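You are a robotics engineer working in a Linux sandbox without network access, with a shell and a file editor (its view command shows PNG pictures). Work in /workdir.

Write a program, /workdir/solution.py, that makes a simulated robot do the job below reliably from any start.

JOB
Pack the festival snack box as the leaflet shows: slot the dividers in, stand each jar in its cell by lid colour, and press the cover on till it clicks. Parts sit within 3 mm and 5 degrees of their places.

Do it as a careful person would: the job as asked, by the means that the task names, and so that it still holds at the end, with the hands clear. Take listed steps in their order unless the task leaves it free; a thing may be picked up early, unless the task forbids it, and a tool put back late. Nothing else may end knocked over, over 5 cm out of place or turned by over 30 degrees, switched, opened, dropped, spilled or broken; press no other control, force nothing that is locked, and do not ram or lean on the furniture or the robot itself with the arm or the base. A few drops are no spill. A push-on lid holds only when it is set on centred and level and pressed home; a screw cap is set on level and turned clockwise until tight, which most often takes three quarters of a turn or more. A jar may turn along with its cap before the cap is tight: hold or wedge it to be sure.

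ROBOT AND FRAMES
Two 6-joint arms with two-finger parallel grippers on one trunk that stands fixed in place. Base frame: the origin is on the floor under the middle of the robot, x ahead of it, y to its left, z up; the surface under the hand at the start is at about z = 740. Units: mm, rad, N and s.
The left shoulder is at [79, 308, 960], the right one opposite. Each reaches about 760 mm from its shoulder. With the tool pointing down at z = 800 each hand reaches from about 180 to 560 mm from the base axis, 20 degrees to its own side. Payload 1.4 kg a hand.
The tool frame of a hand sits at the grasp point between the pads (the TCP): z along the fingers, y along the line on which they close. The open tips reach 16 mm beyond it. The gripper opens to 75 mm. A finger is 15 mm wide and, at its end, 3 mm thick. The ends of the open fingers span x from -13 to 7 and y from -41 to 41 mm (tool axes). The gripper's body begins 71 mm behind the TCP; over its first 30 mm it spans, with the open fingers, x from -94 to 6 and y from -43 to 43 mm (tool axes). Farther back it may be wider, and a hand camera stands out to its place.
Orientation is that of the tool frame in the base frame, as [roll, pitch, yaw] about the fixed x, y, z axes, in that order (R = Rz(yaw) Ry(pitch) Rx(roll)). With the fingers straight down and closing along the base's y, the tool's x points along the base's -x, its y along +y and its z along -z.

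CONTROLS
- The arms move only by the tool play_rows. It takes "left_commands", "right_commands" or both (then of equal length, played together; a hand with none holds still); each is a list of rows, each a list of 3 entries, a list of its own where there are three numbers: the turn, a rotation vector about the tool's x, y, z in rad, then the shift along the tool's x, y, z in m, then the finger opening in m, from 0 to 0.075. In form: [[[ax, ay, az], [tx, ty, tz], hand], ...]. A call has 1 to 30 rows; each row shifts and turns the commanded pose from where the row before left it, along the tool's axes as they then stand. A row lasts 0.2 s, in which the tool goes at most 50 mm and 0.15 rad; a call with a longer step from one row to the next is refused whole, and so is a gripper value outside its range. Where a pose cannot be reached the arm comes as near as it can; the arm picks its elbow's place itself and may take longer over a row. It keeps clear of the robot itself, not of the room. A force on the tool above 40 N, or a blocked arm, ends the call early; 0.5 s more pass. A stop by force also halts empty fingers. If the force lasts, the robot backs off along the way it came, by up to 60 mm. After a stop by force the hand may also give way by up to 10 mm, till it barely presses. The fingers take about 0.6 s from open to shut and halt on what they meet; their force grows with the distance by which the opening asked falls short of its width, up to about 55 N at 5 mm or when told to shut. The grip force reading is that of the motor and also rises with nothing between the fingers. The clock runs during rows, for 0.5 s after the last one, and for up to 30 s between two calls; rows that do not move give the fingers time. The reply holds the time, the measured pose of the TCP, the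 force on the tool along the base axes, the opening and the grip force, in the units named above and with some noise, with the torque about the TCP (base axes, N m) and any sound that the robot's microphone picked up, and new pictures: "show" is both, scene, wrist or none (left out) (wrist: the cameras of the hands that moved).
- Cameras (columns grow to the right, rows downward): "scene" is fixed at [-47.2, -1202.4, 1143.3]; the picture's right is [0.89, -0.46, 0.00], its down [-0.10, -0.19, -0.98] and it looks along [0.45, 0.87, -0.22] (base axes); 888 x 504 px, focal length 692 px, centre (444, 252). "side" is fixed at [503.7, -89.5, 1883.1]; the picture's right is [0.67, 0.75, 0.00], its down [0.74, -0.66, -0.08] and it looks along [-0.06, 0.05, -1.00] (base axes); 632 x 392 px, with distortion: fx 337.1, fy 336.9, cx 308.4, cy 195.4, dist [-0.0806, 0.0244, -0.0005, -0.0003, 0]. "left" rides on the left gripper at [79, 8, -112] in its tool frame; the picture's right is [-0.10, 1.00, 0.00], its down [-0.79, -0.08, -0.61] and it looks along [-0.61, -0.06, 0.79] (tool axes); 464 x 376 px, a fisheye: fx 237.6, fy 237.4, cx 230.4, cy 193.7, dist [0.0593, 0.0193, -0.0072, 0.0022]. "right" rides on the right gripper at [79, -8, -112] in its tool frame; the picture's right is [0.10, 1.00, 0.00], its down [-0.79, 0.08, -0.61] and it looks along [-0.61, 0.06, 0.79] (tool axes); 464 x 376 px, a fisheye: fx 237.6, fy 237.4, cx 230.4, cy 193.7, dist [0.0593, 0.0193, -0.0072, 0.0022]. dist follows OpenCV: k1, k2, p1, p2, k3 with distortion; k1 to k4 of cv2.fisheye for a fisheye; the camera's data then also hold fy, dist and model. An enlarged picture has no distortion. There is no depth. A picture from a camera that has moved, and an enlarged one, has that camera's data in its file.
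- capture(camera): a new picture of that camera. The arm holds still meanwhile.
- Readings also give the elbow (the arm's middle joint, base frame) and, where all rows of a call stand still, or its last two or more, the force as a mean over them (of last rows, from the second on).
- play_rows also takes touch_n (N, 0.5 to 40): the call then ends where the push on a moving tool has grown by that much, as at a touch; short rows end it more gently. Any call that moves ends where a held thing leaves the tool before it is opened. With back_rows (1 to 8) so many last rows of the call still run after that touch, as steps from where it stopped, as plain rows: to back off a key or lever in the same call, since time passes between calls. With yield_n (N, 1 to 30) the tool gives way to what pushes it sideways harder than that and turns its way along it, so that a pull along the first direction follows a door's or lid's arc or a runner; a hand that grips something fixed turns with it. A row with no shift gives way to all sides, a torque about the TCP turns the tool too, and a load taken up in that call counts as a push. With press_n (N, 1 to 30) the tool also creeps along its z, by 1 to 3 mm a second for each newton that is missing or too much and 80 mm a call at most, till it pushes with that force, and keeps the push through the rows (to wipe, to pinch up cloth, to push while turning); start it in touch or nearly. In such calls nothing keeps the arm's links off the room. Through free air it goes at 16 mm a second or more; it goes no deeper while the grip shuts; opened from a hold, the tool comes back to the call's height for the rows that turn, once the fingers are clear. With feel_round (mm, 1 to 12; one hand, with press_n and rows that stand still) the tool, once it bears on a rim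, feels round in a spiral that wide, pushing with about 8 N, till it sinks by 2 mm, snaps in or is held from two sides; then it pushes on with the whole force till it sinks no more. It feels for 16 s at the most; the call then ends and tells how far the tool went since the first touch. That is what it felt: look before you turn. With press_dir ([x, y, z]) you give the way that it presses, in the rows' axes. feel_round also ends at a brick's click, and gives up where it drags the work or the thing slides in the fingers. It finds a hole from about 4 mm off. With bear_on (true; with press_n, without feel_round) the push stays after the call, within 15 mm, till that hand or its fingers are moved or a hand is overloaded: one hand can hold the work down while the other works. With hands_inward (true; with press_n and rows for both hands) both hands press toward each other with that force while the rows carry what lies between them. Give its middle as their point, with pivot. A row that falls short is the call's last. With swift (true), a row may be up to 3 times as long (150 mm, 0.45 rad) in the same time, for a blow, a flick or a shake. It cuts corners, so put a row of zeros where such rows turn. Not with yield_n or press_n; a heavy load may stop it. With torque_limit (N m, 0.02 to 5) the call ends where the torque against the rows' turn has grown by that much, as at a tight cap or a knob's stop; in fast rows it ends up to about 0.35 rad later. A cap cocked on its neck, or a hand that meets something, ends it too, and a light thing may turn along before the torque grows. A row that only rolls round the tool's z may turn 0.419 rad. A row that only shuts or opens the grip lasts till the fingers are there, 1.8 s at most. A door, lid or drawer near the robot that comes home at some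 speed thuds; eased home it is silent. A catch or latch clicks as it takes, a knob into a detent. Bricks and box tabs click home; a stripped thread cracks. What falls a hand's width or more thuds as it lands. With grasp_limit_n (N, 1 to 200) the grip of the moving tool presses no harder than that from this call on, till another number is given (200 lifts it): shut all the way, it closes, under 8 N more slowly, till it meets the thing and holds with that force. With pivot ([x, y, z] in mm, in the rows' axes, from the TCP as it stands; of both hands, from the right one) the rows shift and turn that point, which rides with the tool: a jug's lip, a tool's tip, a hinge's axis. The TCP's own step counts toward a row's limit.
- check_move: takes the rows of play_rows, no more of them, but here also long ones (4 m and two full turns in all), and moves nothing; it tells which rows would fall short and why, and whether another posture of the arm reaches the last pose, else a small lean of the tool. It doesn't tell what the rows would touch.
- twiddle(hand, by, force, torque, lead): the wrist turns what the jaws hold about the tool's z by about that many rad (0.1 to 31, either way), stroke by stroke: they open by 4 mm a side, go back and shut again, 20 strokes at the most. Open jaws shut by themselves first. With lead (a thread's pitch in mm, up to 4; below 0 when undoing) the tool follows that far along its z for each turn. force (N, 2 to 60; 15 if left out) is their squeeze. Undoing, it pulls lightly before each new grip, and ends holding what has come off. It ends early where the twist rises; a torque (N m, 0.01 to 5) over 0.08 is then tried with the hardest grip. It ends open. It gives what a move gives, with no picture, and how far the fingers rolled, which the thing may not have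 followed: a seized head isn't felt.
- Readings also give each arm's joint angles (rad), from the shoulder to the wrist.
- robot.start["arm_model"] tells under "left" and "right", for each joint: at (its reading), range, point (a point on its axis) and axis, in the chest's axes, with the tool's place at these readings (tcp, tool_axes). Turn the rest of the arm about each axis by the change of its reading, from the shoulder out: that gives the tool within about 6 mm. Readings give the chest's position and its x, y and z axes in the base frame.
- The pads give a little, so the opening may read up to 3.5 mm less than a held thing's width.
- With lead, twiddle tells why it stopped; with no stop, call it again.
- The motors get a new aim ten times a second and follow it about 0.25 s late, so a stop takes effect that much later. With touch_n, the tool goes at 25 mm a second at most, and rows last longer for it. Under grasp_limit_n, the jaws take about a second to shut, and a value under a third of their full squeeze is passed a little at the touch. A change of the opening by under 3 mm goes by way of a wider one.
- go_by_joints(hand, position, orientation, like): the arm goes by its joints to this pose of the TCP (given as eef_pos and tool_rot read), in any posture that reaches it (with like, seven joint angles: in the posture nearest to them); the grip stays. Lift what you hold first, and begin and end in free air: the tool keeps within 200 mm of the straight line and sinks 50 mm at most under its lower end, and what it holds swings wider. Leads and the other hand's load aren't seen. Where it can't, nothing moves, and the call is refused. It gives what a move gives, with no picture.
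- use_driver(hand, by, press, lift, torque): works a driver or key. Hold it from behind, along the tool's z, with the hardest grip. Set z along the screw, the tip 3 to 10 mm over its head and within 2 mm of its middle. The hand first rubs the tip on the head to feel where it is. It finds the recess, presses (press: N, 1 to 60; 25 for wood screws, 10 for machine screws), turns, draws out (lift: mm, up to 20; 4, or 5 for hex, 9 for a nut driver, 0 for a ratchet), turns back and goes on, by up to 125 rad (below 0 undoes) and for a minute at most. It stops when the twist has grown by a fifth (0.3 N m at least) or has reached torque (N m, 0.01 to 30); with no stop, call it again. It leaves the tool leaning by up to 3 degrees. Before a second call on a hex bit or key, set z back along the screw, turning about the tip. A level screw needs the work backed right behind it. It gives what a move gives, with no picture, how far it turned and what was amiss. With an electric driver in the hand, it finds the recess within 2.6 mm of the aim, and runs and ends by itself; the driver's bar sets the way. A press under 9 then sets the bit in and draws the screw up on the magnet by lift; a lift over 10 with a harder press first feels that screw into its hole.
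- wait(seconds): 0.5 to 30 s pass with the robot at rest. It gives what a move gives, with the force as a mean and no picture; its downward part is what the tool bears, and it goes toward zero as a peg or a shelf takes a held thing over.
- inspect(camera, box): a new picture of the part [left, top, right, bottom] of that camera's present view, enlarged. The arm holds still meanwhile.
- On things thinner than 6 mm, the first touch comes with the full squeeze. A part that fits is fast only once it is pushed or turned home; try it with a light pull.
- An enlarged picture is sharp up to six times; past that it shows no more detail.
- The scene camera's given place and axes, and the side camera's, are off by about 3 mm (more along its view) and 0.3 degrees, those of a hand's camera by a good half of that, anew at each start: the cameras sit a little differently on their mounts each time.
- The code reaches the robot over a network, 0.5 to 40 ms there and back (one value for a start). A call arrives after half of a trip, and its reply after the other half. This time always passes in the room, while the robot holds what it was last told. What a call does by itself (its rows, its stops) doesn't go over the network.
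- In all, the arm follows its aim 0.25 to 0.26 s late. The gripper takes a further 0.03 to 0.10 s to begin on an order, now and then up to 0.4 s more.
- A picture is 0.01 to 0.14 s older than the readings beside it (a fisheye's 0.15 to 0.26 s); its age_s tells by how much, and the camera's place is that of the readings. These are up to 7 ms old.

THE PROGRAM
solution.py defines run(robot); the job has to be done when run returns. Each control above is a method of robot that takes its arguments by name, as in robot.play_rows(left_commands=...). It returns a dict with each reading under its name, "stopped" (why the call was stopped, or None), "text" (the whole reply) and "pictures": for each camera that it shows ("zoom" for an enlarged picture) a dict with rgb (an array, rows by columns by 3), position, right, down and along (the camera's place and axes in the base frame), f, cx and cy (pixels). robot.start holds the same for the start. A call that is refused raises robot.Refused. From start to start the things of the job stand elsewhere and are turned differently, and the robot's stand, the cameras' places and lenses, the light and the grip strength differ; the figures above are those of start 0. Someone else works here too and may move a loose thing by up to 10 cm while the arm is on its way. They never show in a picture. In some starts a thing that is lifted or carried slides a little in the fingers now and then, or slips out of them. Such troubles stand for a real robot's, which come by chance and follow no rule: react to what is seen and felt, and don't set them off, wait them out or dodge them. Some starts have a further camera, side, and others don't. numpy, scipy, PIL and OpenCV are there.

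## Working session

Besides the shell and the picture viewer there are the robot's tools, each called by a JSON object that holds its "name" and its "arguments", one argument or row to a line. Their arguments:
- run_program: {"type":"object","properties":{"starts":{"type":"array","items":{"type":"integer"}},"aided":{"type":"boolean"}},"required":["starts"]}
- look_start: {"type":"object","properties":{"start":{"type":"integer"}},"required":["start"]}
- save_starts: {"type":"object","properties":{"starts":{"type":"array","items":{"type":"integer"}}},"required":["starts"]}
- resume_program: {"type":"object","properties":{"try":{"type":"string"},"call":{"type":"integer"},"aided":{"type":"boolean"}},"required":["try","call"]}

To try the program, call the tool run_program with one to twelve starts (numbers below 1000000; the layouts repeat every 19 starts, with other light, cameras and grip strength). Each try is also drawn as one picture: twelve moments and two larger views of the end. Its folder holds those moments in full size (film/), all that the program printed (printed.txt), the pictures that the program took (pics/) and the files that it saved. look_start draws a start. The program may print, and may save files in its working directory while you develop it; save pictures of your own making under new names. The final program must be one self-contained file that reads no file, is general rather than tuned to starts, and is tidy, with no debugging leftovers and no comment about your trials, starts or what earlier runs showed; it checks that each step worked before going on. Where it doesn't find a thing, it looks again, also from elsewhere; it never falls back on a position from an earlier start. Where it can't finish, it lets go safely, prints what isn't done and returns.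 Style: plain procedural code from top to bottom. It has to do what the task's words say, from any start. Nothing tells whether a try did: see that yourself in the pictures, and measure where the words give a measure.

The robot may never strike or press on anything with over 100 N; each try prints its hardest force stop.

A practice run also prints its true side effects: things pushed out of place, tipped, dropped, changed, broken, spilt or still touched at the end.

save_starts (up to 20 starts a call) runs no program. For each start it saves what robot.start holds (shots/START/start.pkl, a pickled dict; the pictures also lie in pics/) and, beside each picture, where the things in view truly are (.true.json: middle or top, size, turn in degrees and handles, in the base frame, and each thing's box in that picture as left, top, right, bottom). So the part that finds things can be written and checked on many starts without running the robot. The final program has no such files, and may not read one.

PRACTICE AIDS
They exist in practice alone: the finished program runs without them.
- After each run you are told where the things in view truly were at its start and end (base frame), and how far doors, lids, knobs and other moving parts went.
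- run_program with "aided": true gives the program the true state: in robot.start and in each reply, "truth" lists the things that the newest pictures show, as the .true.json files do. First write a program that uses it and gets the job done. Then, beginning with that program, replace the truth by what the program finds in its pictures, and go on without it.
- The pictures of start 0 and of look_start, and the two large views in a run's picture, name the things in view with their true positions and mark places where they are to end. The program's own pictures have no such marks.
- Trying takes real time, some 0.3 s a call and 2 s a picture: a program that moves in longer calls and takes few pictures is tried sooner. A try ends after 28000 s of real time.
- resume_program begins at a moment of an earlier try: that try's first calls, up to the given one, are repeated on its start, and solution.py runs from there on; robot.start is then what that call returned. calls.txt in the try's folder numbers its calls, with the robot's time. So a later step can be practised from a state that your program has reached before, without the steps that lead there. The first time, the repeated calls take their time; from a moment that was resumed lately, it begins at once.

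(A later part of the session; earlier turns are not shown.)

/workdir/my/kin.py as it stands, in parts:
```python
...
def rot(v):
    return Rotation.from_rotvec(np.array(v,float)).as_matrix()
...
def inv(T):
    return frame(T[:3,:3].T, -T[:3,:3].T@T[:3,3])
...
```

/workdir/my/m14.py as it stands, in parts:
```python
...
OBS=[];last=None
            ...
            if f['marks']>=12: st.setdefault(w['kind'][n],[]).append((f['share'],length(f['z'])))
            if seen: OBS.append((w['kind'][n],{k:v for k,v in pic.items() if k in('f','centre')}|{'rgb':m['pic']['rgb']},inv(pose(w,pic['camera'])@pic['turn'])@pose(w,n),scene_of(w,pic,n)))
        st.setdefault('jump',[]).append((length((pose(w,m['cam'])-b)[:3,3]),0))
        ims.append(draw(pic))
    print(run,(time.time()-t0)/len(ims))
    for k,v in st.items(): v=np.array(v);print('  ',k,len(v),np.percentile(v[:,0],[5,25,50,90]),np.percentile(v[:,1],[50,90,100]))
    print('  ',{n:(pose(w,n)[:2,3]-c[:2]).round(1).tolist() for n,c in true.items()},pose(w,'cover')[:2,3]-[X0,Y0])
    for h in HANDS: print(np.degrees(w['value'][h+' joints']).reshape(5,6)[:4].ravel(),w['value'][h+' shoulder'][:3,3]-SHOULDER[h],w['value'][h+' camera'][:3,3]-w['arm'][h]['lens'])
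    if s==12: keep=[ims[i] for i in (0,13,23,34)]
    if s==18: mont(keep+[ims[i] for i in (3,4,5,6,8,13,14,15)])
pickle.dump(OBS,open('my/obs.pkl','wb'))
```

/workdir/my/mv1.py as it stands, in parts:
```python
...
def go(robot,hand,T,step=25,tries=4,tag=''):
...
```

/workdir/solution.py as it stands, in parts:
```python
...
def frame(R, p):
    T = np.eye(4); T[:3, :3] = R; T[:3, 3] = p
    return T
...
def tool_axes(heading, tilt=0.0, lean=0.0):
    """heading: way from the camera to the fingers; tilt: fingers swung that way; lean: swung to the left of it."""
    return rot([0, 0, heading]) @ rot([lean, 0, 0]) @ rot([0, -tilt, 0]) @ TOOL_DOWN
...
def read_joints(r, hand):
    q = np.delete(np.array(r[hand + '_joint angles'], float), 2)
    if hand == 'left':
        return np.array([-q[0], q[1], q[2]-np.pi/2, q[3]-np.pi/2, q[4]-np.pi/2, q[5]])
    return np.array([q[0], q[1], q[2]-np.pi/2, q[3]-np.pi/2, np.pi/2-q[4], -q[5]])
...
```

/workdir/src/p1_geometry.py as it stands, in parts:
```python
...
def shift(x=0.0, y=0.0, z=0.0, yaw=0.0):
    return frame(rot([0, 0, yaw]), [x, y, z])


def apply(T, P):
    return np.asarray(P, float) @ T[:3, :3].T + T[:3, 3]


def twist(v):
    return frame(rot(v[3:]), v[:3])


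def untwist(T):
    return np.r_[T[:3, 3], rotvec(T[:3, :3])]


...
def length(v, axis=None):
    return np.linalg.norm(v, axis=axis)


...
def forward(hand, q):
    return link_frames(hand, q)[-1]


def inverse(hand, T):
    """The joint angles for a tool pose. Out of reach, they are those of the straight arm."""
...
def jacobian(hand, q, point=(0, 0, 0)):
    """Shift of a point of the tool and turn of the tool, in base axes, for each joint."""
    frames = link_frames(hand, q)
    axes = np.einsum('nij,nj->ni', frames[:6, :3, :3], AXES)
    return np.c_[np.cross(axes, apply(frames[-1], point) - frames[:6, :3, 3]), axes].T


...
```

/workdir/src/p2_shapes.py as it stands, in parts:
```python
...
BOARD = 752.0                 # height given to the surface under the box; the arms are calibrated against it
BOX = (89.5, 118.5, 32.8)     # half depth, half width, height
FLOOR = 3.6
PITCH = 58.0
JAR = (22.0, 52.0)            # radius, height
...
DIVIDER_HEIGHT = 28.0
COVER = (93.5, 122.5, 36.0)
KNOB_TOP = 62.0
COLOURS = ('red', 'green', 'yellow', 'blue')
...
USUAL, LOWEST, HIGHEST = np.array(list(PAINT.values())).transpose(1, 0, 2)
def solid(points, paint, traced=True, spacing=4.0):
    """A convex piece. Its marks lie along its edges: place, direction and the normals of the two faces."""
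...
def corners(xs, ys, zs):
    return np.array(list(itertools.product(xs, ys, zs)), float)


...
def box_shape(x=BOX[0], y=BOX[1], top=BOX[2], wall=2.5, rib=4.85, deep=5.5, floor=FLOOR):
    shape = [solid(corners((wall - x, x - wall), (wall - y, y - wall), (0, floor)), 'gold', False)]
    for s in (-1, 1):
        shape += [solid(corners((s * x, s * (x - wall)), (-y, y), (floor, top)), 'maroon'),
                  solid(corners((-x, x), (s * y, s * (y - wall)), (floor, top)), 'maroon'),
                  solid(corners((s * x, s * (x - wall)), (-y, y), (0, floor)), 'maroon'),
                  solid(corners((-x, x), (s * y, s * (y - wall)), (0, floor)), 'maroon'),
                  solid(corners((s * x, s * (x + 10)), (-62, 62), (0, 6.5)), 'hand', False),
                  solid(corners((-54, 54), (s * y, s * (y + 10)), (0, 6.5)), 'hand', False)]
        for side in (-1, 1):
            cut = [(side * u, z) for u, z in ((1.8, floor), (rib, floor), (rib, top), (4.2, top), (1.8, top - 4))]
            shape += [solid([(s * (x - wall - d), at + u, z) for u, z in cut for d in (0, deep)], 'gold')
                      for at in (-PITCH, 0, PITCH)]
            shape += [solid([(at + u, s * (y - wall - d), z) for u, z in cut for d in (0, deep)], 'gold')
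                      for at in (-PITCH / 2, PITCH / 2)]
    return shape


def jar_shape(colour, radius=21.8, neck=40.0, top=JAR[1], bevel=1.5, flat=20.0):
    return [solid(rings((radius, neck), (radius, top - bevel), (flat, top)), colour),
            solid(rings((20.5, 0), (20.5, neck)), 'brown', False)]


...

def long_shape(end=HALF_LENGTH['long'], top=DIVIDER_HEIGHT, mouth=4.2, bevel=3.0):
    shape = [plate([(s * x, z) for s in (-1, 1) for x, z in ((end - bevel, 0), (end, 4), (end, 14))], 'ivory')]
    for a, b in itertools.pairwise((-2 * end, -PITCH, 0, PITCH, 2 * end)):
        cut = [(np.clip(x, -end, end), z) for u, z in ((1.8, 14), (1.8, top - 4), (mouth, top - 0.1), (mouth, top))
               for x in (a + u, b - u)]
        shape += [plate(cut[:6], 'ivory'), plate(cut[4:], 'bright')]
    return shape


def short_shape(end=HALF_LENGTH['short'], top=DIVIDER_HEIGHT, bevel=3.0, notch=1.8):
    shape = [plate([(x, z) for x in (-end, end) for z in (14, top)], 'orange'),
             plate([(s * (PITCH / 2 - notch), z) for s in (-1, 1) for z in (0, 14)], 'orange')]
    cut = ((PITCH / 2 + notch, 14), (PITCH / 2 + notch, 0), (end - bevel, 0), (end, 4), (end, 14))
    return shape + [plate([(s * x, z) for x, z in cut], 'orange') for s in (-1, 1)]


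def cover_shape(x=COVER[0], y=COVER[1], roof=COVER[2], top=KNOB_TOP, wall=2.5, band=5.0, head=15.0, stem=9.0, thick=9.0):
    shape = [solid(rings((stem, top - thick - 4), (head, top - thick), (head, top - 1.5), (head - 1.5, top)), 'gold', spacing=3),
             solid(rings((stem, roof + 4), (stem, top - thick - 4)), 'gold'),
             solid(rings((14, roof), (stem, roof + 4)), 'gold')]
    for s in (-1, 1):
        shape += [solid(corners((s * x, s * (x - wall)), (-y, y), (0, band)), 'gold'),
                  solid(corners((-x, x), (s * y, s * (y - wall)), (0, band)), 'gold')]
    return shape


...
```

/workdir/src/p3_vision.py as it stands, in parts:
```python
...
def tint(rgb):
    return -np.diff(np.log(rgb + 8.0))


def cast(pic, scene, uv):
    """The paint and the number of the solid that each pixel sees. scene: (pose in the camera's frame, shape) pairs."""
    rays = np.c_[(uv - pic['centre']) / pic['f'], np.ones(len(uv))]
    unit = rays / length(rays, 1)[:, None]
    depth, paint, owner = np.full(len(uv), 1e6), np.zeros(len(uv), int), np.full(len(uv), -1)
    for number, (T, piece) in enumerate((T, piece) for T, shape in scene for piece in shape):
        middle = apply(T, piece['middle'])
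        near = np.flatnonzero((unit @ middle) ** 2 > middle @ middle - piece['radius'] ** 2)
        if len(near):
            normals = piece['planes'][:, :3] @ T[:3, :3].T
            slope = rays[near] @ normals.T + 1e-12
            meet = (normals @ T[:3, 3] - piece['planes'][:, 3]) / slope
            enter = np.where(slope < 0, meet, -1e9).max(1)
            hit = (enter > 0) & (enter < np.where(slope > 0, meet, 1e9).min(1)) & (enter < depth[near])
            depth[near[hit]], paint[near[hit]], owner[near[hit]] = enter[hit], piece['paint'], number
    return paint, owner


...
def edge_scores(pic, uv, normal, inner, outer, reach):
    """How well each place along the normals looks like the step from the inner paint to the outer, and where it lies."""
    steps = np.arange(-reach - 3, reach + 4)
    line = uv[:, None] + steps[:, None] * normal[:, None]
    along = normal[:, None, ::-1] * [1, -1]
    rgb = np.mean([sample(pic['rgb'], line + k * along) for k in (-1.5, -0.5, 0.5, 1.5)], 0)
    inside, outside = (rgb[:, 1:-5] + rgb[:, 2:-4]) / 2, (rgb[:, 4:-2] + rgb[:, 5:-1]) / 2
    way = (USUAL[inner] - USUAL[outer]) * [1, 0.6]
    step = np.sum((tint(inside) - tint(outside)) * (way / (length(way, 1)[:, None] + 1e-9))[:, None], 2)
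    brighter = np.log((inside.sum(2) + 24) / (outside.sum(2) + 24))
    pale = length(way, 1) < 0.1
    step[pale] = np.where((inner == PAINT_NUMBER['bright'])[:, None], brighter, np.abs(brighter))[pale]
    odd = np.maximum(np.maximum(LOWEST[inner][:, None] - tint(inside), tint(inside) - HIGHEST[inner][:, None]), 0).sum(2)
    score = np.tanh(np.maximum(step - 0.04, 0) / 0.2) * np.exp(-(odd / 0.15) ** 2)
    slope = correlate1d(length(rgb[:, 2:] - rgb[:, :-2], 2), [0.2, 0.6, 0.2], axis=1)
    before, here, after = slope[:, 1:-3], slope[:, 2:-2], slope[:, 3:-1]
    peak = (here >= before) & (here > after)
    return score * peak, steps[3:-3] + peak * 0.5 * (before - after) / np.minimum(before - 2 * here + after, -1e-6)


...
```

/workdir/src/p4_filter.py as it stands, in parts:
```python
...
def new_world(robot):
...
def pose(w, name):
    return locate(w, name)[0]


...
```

View /workdir/my/a.png

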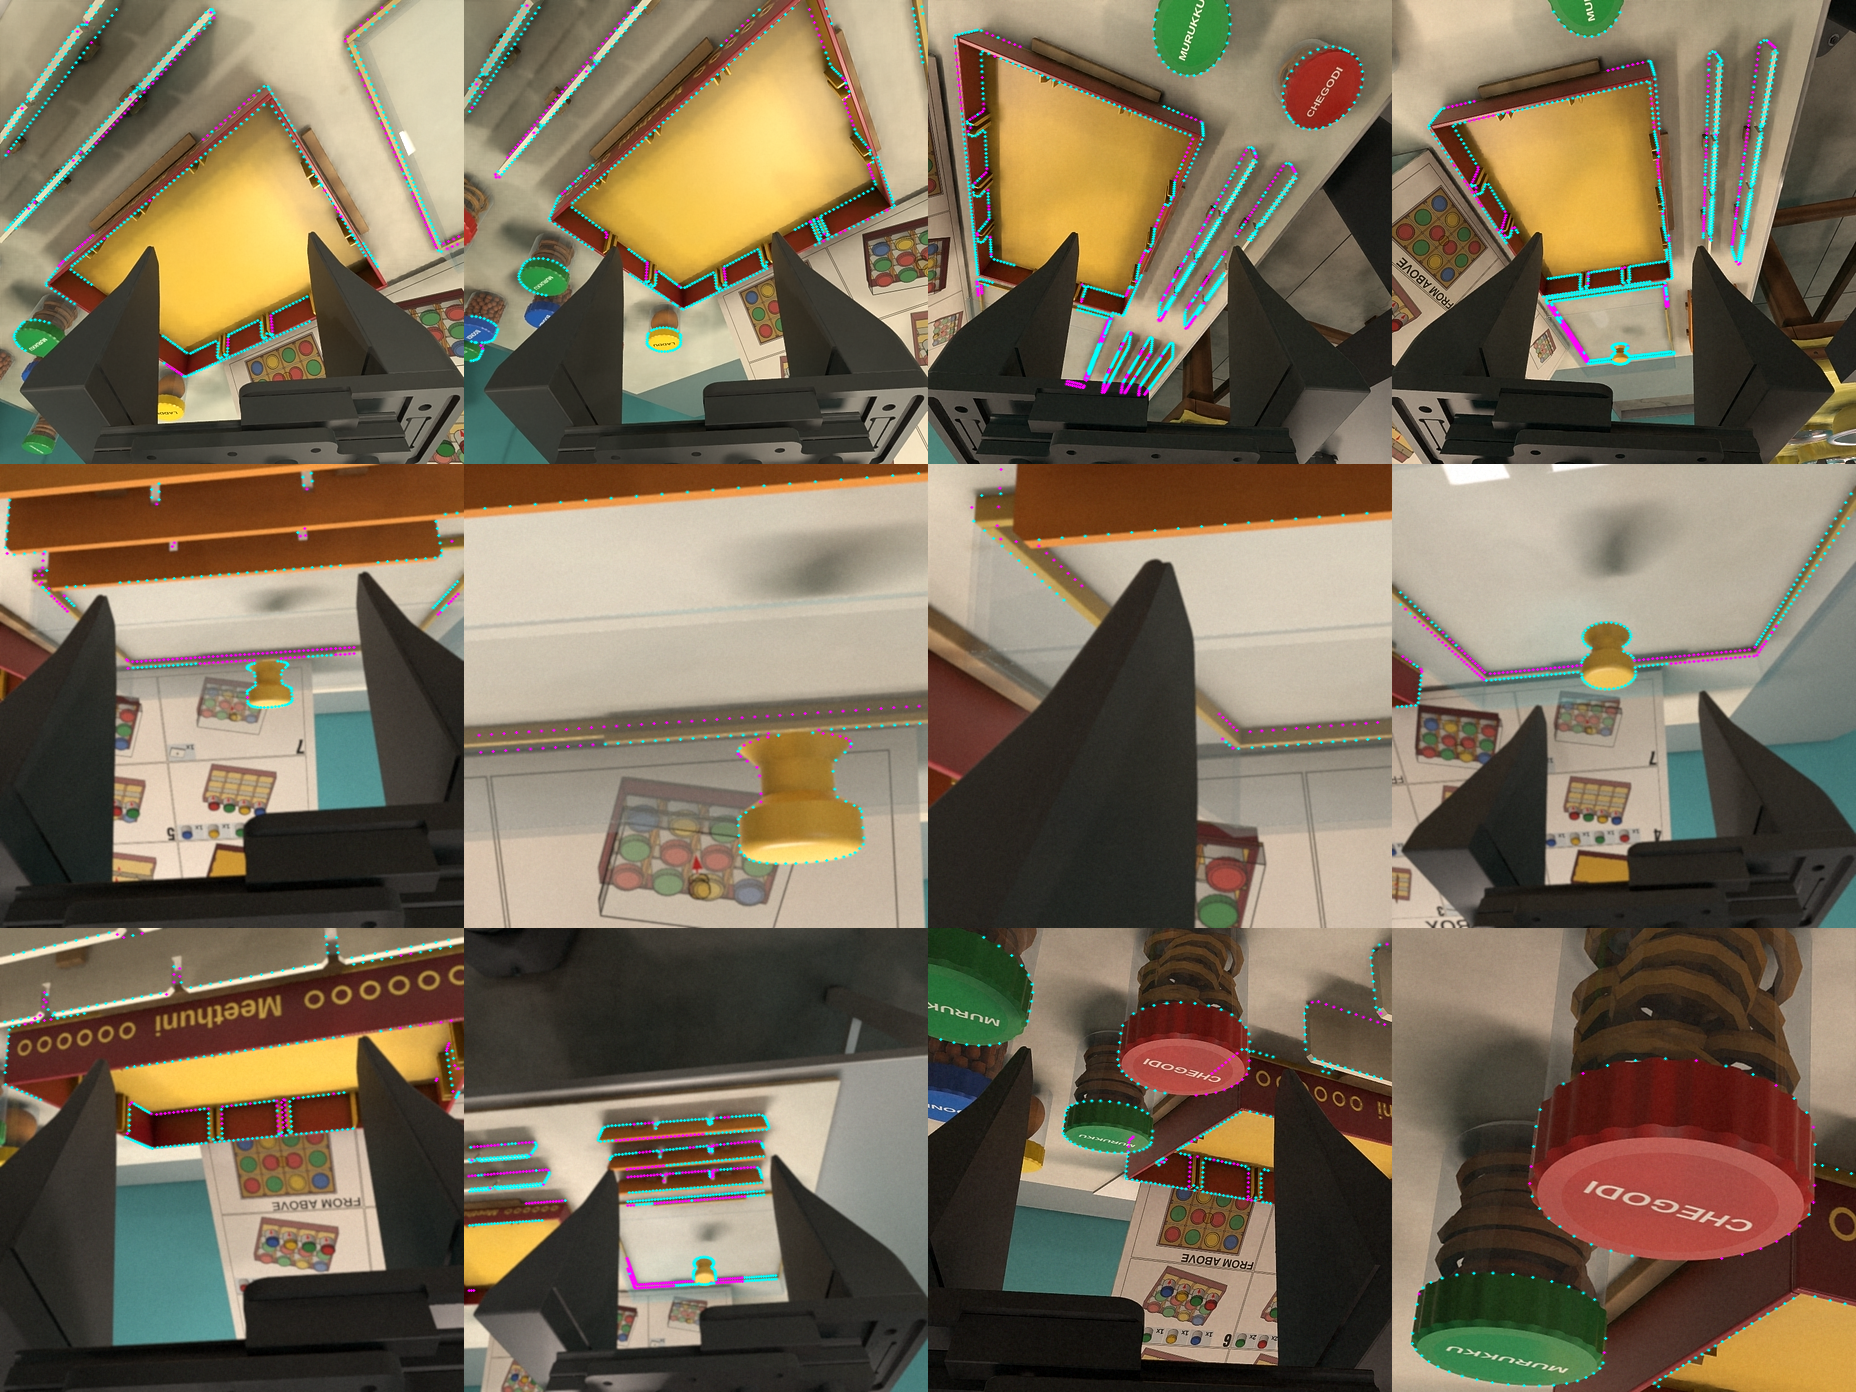

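```bash
cd /workdir && cat > my/ba.py <<'EOF'
# bundle adjustment of shape dimensions; OBS: (run,picno,name,kind,C(world cam),T(world thing),Ttrue or None,f,centre,dbg)
def bundle(OBS,show=40):
    import scipy.sparse as sp
    idx={};sig=[];rows=[];cols=[];vals=[];y=[];wt=[]
    def P(k,s):
        if k not in idx: idx[k]=len(idx);sig.append(s)
        return idx[k]
    MK={k:np.vstack([p['marks'] for p in v]) for k,v in SHAPES.items()}
    for run,no,name,kind,C,T,Tt,f,cen,d in OBS:
        uv,good,X,res,inner,outer,nrm=d;meas=uv+nrm*res[:,None]
        free=Tt is None
        if not free: T=Tt
        A=inv(C)@T;K='jar' if kind in COLOURS else kind
        for x,m,n,r,g in zip(X,meas,nrm,res,good):
            if not (g or 1.5<=abs(r)<3.5): continue
            p=apply(A,x);u=p[:2]/p[2]*f+cen
            gc=np.r_[n*f/p[2],-f*(n@p[:2])/p[2]**2];go=gc@A[:3,:3]
            e=[(P((run,no,i),3 if i<3 else .02),v) for i,v in enumerate(np.r_[gc,np.cross(p,gc)])]
            s=5 if free else .25
            e+=[(P((run,name,'x'),s),go[0]),(P((run,name,'y'),s),go[1]),(P((run,name,'yaw'),s/200),np.cross(x,go)[2])]
            dr=MK[kind][np.argmin(length(MK[kind][:,:3]-x,1)),3:6];rad=np.hypot(*x[:2])
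            if K=='jar' or (K=='cover' and rad<20):
                if abs(dr[2])<.01: e+=[(P((K,'r',round(rad),round(x[2],1)),1),go[:2]@x[:2]/rad),(P((K,'z',round(x[2],1)),1.5),go[2])]
            else:
                for a in range(3):
                    if abs(dr[a])<.01 and np.abs(dr).max()>.99: e.append((P((K,'xyz'[a],round(abs(x[a]),1)),1.5),go[a]*(np.sign(x[a]) if a<2 else 1)))
            for c,v in e: rows.append(len(y));cols.append(c);vals.append(v)
            y.append((m-u)@n);wt.append(1/np.hypot(.5,.15*f/p[2])/2)
    y=np.array(y);wt=np.array(wt);sig=np.array(sig);A=sp.csr_matrix((vals,(rows,cols)),shape=(len(y),len(sig)));ww=wt
    for it in range(12):
        B=sp.diags(ww)@A;N=(B.T@B).toarray()+np.diag(sig**-2.);x=np.linalg.solve(N,B.T@(ww*y));r=y-A@x;ww=wt/np.sqrt(1+(r*wt*1.5)**2)
    sd=np.sqrt(np.diag(np.linalg.inv(N)));cnt=np.bincount(cols)
    print('median res',np.median(np.abs(r)))
    for K in ('box','jar','long','short','cover'):
        print(K,'; '.join(f"{k[1]}{'/'.join(str(v) for v in k[2:])}:{x[i]:+.2f}±{sd[i]:.2f}" for k,i in sorted((k,i) for k,i in idx.items() if k[0]==K and cnt[i]>show and sd[i]<.7)))
    print({k:round(x[i],2) for k,i in idx.items() if k[1]=='cover'})
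EOF
python3 - <<'EOF'
s=open('/workdir/my/m14.py').read()
a=s.index("            if seen: OBS.append");b=s.index("\n",a)
s=s[:a]+"            if seen: OBS.append([run,len(ims),n,w['kind'][n],pose(w,pic['camera'])@pic['turn'],None,shift(*true[n][:2],BOARD,np.pi/2) if n in true else pose(w,n) if n=='box' else None,pic['f'],pic['centre'],d])"+s[b:]
s=s.replace("    print(run,(time","    for o in OBS:\n        if o[0]==run: o[5]=pose(w,o[2])\n    print(run,(time")
s=s.replace("    for h in HANDS: print(","    for h in []: print(").replace("v=np.array(v);print('  ',k,len(v),np.percentile(v[:,0],[5,25,50,90]),np.percentile(v[:,1],[50,90,100]))","v=np.array(v);print(k,np.percentile(v[:,0],[5,50]),end='')")
s=s.replace("pickle.dump(OBS,open('my/obs.pkl','wb'))","exec(open('my/ba.py').read());bundle(OBS,25)")
open('/workdir/my/m14.py','w').write(s)
EOF
python3 my/m14.py
```

```text
3.13.15 (main, Aug  5 2026, 12:25:43) [GCC 15.3.0]
004_start8 0.23998677188699896
box [0.66 0.74]cover [0.44 0.69]long [0.58 0.81]yellow [1. 1.]green [0.85 0.97]jump [0.39 0.94]short [0.48 0.8 ]blue [0.82 0.93]red [0.88 0.97]   {'long 0': [0.4, -0.3], 'long 1': [0.2, -0.3], 'short 2': [0.3, -0.8], 'short 3': [0.3, -2.0], 'short 4': [0.1, -1.1], 'blue 5': [0.1, 2.2], 'yellow 6': [-0.6, 0.8], 'green 7': [0.4, 1.9], 'red 8': [-0.4, 2.3], 'green 9': [-0.1, 0.9], 'red 10': [0.0, 0.0], 'red 11': [-0.5, 1.8], 'green 12': [0.4, 3.4], 'red 13': [0.5, 1.0], 'green 14': [-0.5, 4.0], 'yellow 15': [0.0, 0.0]} [ 12.52 289.7 ]
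004_start12 0.2893636931072582
box [0.72 0.81]cover [0.49 0.7 ]long [0.62 0.76]green [0.83 1.  ]jump [0.36 1.05]short [0.62 0.86]yellow [0.97 1.  ]blue [0.98 1.  ]red [0.9 1. ]   {'long 0': [0.4, -0.5], 'long 1': [0.2, -0.6], 'short 2': [0.4, -1.5], 'short 3': [0.3, -1.9], 'short 4': [0.2, -1.0], 'blue 5': [-0.3, 2.2], 'yellow 6': [-1.0, 0.9], 'green 7': [0.5, 1.1], 'red 8': [-1.4, 3.0], 'green 9': [-0.3, 0.9], 'red 10': [0.0, 0.0], 'red 11': [-1.0, 1.7], 'green 12': [-0.1, 1.8], 'red 13': [0.5, 0.7], 'green 14': [-1.6, 3.0], 'yellow 15': [0.4, 1.5]} [ 12.77 289.63]
006_start18 0.2176133394241333
box [0.59 0.74]long [0.67 0.77]jump [0.17 1.75]cover [0.49 0.52]short [0.61 0.73]green [0.95 1.  ]red [0.62 0.68]   {'long 0': [-0.3, -2.0], 'long 1': [-0.6, -1.1], 'short 2': [0.1, -0.0], 'short 3': [-0.8, -0.8], 'short 4': [-2.2, -1.9], 'blue 5': [0.0, 0.0], 'yellow 6': [0.0, 0.0], 'green 7': [-1.0, 2.4], 'red 8': [0.0, 0.0], 'green 9': [-2.5, 0.4], 'red 10': [0.0, 0.0], 'red 11': [0.0, 0.0], 'green 12': [0.0, 0.0], 'red 13': [-0.8, 0.5], 'green 14': [0.0, 0.0], 'yellow 15': [0.0, 0.0]} [ 13.62 288.62]
median res 0.19425760022699556
box x24.2:-0.06±0.06; x24.8:-0.23±0.21; x27.2:-0.09±0.11; x30.8:+0.05±0.11; x33.2:+0.00±0.14; x33.8:-0.07±0.06; x81.5:+0.12±0.07; x87.0:-0.10±0.04; x89.5:-0.05±0.04; y1.8:+0.08±0.08; y4.2:-0.04±0.16; y4.8:-0.02±0.04; y53.2:-0.04±0.05; y53.8:-0.03±0.21; y56.2:-0.30±0.07; y59.8:+0.12±0.07; y62.8:-0.01±0.05; y110.5:+0.22±0.09; y116.0:+0.05±0.04; y118.5:+0.24±0.04; z0.0:+3.37±0.11; z3.6:+0.33±0.07; z28.8:-0.16±0.28; z32.8:+0.11±0.07
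jar r20/52.0:+0.70±0.30; r22/40.0:+0.21±0.05; r22/50.5:+0.13±0.05; z40.0:-0.66±0.09; z50.5:-0.14±0.13; z52.0:-0.50±0.19
long x1.8:+0.25±0.08; x4.2:-0.37±0.07; x53.8:+0.29±0.07; x56.2:-0.21±0.09; x59.8:+0.17±0.08; x62.2:-0.46±0.09; x115.5:-0.30±0.07; y1.5:+0.01±0.01; z0.0:-0.41±0.10; z4.0:-2.70±0.58; z14.0:-0.71±0.62; z24.0:+1.65±0.35; z27.9:-0.47±0.08; z28.0:-0.39±0.08
short x27.2:-0.18±0.18; x30.8:+0.61±0.20; x83.5:+2.63±0.41; x86.5:+0.16±0.18; y1.5:+0.07±0.03; z0.0:+0.48±0.18; z14.0:-0.79±0.64; z28.0:-1.94±0.15
cover r13/62.0:+0.37±0.39; r14/36.0:-0.37±0.09; r15/53.0:-0.53±0.25; r15/60.5:-0.28±0.24; x91.0:-1.51±0.08; x93.5:+0.36±0.08; y120.0:+0.29±0.13; y122.5:+0.62±0.13; z0.0:-0.02±0.10; z5.0:-1.42±0.10; z36.0:+0.48±0.13; z53.0:+0.48±0.37; z60.5:+1.32±0.43; z62.0:+1.00±0.19
{('004_start8', 'cover', 'x'): np.float64(0.44), ('004_start8', 'cover', 'y'): np.float64(0.58), ('004_start8', 'cover', 'yaw'): np.float64(-0.0), ('004_start12', 'cover', 'x'): np.float64(0.16), ('004_start12', 'cover', 'y'): np.float64(0.69), ('004_start12', 'cover', 'yaw'): np.float64(-0.0), ('006_start18', 'cover', 'x'): np.float64(0.06), ('006_start18', 'cover', 'y'): np.float64(1.88), ('006_start18', 'cover', 'yaw'): np.float64(0.01)}
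```

```bash
cd /workdir && python3 - <<'EOF'
import re
s=open('src/p2_shapes.py').read()
s=s.replace("BOX = (89.5, 118.5, 32.8) ","BOX = (89.5, 118.6, 33.0) ").replace("FLOOR = 3.6","FLOOR = 4.0")
s=s.replace("corners((wall - x, x - wall), (wall - y, y - wall), (0, floor))","corners((-x, x), (-y, y), (0, floor))")
s=s.replace("""                  solid(corners((s * x, s * (x - wall)), (-y, y), (0, floor)), 'maroon'),
                  solid(corners((-x, x), (s * y, s * (y - wall)), (0, floor)), 'maroon'),
""","")
s=s.replace("radius=21.8, neck=40.0, top=JAR[1], bevel=1.5, flat=20.0","radius=JAR[0], neck=39.6, top=JAR[1], bevel=1.5, flat=20.0")
s=s.replace("mouth=4.2, bevel=3.0","mouth=3.8, bevel=2.5").replace("(1.8, top - 4), (mouth","(1.8, top - 2.5), (mouth").replace("(end, 4)","(end, bevel)").replace("bevel=3.0, notch=1.8","bevel=2.5, notch=2.0")
s=s.replace("COVER = (93.5, 122.5, 36.0)","COVER = (93.8, 123.0, 36.5)").replace("KNOB_TOP = 62.0","KNOB_TOP = 63.0").replace("band=5.0","band=4.0")
open('src/p2_shapes.py','w').write(s)
s=open('src/p3_vision.py').read()
a=s.index("    odd = np.maximum(");b=s.index("    slope = correlate1d")
s=s[:a]+"""    score = (np.tanh(np.maximum(step - 0.04, 0) / 0.2) * likeness(tint(inside), inner[:, None])
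             * (0.6 + 0.4 * likeness(tint(outside), outer[:, None])))
"""+s[b:]
s=s.replace("def cast(","""def likeness(tints, paint):
    odd = np.maximum(np.maximum(LOWEST[paint] - tints, tints - HIGHEST[paint]), 0).sum(-1)
    return np.exp(-(odd / 0.15) ** 2)


def cast(""")
open('src/p3_vision.py','w').write(s)
EOF
cat > my/e8.py <<'EOF'
import pickle
LOG=[]
def play(w,hand,aims,tag=None,want=None):
    arm=w['arm'][hand];rows=[]
    for q in aims:
        T=forward(hand,q);d=untwist(inv(arm['command'])@T)
        n=int(max(length(d[:3])/48,length(d[3:])/.145))+1
        for k in range(n,0,-1):
            d=untwist(inv(arm['command'])@T)/k;d=np.r_[d[:3].round(1),d[3:].round(4)]
            arm['command']=arm['command']@twist(d)
            rows.append([d[3:].tolist(),(d[:3]/1000).round(4).tolist(),.075])
    for i in range(0,len(rows),30): r=w['robot'].play_rows(**{hand+'_commands':rows[i:i+30]})
    q0=arm['q'];arm['q']=read_joints(r,hand)
    LOG.append(dict(tag=tag,want=want,q=arm['q'],q0=q0,qc=aims[-1],r={k:v for k,v in r.items() if k.startswith('left')}))
def run(robot):
    w=new_world(robot);h='left';a=w['arm'][h];rng=np.random.default_rng(0)
    alt=lambda a,b,n:np.linspace(a,b,n)*(-1)**np.arange(n)
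    bias=np.radians([0,-.3,-.1,0,0,0])
    for k,(r,tilt) in enumerate(((430,0),(580,.6))):
        T=frame(tool_axes(0,tilt),[60+r*np.cos(-.8),300+r*np.sin(-.8),850]);q0=inverse(h,T)
        if k==0: play(w,'right',[inverse('right',frame(tool_axes(-.9),[200,-480,980]))])
        play(w,h,[q0])
        for i in range(10):
            Q=np.array([inverse(h,shift(z=z)@T) for z in (50,40,22,10,3,0)])+rng.normal(size=6)*.01
            play(w,h,[Q[0]+bias+s*BAND*[1,1,-1,1,1,1] for s in alt(2,1,8)]+[Q[0]+bias])
            Q=Q+np.outer([1,.7,.4,.2,.05,0],a['q']-Q[0])
            play(w,h,list(Q[1:]+bias+np.tanh((Q[-1]-Q[0])/.003)*BAND),(k,'ff'),Q[-1])
            for name,amps,m in (('w',alt(2.2,1.0,10),[1,0,0,1,1,1]),('a',alt(2.2,1.0,10),[1,1,-1,1,1,1]),('b',alt(2.2,1.0,14),[1,1,1,-1,1,1]),('c',alt(2.0,1.3,20),[1,1,-1,-1,1,1])):
                m=np.array(m);q=a['q']+rng.uniform(-1,1,6)*BAND*.4*np.abs(m)*[1,.5,1,1,1,1]
                play(w,h,[a['q']+bias]+[q+bias+s*BAND*m for s in amps]+[q+bias],(k,name),q)
    pickle.dump(LOG,open('log.pkl','wb'))
EOF
cat src/p[1-4]*.py my/e8.py > solution.py
```

```text
(no output)
```

{"name": "run_program", "arguments": {
  "starts": [16],
  "aided": true
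}}

```text
start 16: the program ran to its end; ended at 421 s after 123 calls; force stops 1, the hardest at 40 N; side effects: none; picture: runs/010_start16/film.png
truly, at the start (base frame, mm): long divider middle [392.0, 100.0, 766.0], turned -90.0 degrees; long divider middle [430.0, 100.0, 766.0], turned -90.0 degrees; short divider middle [382.0, 380.0, 766.0], turned -90.0 degrees; short divider middle [417.0, 380.0, 766.0], turned -90.0 degrees; short divider middle [452.0, 380.0, 766.0], turned -90.0 degrees; boondi jar middle [512.0, -225.0, 778.0], turned -90.0 degrees; laddu jar middle [657.0, -65.0, 778.0], turned 85.0 degrees; murukku jar middle [422.0, -150.0, 778.0], turned -90.0 degrees; chegodi jar middle [682.0, -209.0, 778.0], turned 55.0 degrees; murukku jar middle [512.0, -75.0, 778.0], turned -90.0 degrees; chegodi jar middle [392.0, -330.0, 778.0], turned 166.0 degrees; chegodi jar middle [602.0, -150.0, 778.0], turned -90.0 degrees; murukku jar middle [505.0, -288.0, 778.0], turned -105.0 degrees; chegodi jar middle [422.0, -75.0, 778.0], turned -90.0 degrees; murukku jar middle [640.0, -297.0, 778.0], turned 74.0 degrees; laddu jar middle [437.0, -247.0, 778.0], turned -13.0 degrees
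truly, at the end (base frame, mm): long divider middle [392.0, 100.0, 766.0], turned -90.0 degrees; long divider middle [430.0, 100.0, 766.0], turned -90.0 degrees; short divider middle [382.0, 380.0, 766.0], turned -90.0 degrees; short divider middle [417.0, 380.0, 766.0], turned -90.0 degrees; short divider middle [452.0, 380.0, 766.0], turned -90.0 degrees; boondi jar middle [512.0, -225.0, 778.0], turned -90.0 degrees; laddu jar middle [657.0, -65.0, 778.0], turned 85.0 degrees; murukku jar middle [422.0, -149.0, 778.0], turned -88.0 degrees; chegodi jar middle [682.0, -209.0, 778.0], turned 55.0 degrees; murukku jar middle [512.0, -74.0, 778.0], turned -91.0 degrees; chegodi jar middle [392.0, -330.0, 778.0], turned 166.0 degrees; chegodi jar middle [602.0, -150.0, 778.0], turned -90.0 degrees; murukku jar middle [505.0, -288.0, 778.0], turned -105.0 degrees; chegodi jar middle [422.0, -75.0, 778.0], turned -90.0 degrees; murukku jar middle [640.0, -297.0, 778.0], turned 74.0 degrees; laddu jar middle [437.0, -247.0, 778.0], turned -13.0 degrees
```

```bash
cd /workdir && cat > my/m15.py <<'EOF'
exec(open('/workdir/my/dbg.py').read())
L=pickle.load(open(sorted(glob.glob('runs/*/log.pkl'))[-1],'rb'))
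for tag in dict.fromkeys(m['tag'] for m in L if m['tag']):
    M=[m for m in L if m['tag']==tag];E=np.degrees([m['q']-m['want'] for m in M]);P=np.array([rot([0,0,.8])@(forward('left',m['q'])-forward('left',m['want']))[:3,3] for m in M])
    print(tag,E.mean(0),E.std(0),P.mean(0),P.std(0))
T=np.array([jacobian('left',m['q']).T@np.r_[np.array(m['r']['left_force'])/1000,m['r']['left_wrist_torque']] for m in L[1:]]);D=np.array([m['qc']-m['q'] for m in L[1:]])
print([np.polyfit(D[:,j],T[:,j],1) for j in range(6)])
EOF
python3 my/m15.py
```

```text
(0, 'ff') [-0.02  0.04 -0.13  0.18  0.19  0.08] [0.08 0.2  0.31 0.26 0.2  0.12] [-0.17  0.34  0.21] [0.49 0.67 0.57]
(0, 'w') [ 0.01 -0.06  0.04  0.13  0.06  0.15] [0.09 0.02 0.08 0.13 0.11 0.1 ] [-0.54  0.15  0.32] [0.67 0.62 0.33]
(0, 'a') [-0.   -0.2   0.17 -0.02  0.05 -0.05] [0.07 0.11 0.13 0.11 0.09 0.11] [-0.41  0.12  0.8 ] [0.65 0.43 0.94]
(0, 'b') [ 0.02 -0.07  0.2   0.04  0.1   0.05] [0.05 0.14 0.29 0.19 0.07 0.12] [-1.07  0.35 -0.29] [0.8  0.3  1.19]
(0, 'c') [-0.03  0.01 -0.02  0.15  0.1   0.02] [0.09 0.13 0.36 0.21 0.09 0.12] [-0.53  0.02  0.03] [1.41 0.76 1.81]
(1, 'ff') [ 0.45  0.09  3.04 -0.44  1.04  1.15] [0.26 1.05 0.79 0.65 0.7  0.61] [-10.06   7.63 -16.17] [ 3.15  3.94 10.48]
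(1, 'w') [ 0.78  0.05  1.89 -0.65  0.66  1.1 ] [0.39 0.28 0.81 0.46 0.33 0.57] [-5.16  9.35 -9.38] [2.66 4.33 5.27]
(1, 'a') [ 0.81  0.97  2.06 -0.72  0.8   1.22] [0.46 0.66 0.86 0.48 0.49 0.6 ] [ -8.58   9.94 -18.44] [3.87 5.35 7.79]
(1, 'b') [ 0.7   0.39  1.58 -0.62  0.52  1.28] [0.35 0.59 1.12 0.59 0.44 0.61] [ -5.8    7.75 -10.68] [4.29 4.09 8.15]
(1, 'c') [ 0.53 -0.16  1.34 -1.15  0.23  1.18] [0.36 0.51 1.17 0.97 0.21 0.57] [-0.99  5.23 -4.37] [4.05 3.68 5.94]
[array([ 2.04, -0.02]), array([-4.98, -0.04]), array([0.88, 0.07]), array([-3.41,  0.09]), array([ 0.35, -0.  ]), array([-0.13, -0.  ])]
```

```bash
cd /workdir && grep -v "play_rows$" runs/010_start16/calls.txt | cut -c1-300; cat > my/m16.py <<'EOF'
exec(open('/workdir/my/dbg.py').read())
L=pickle.load(open(sorted(glob.glob('runs/*/log.pkl'))[-1],'rb'))
for m in L[61:66]: print(m['r']['left_eef_pos'],forward('left',m['qc'])[:3,3],m['r']['left_force'],[k for k in m['r'] if 'reach' in k])
EOF
python3 my/m16.py
```

```text
[360.9, -5.3, 854.4] [362.15  -6.59 858.25] [0.3, -0.7, 1.2] []
[460.9, -115.1, 857.5] [ 464.09 -116.07  850.  ] [-3.7, 3.1, -0.2] []
[463.2, -109.5, 887.3] [ 466.95 -112.83  904.03] [1.1, -2.5, -1.1] []
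[462.6, -109.5, 843.9] [ 471.63 -116.87  867.1 ] [0.4, 1.1, -0.5] []
[462.6, -109.0, 844.1] [ 463.14 -110.86  847.33] [-0.4, 0.5, -0.4] []
```

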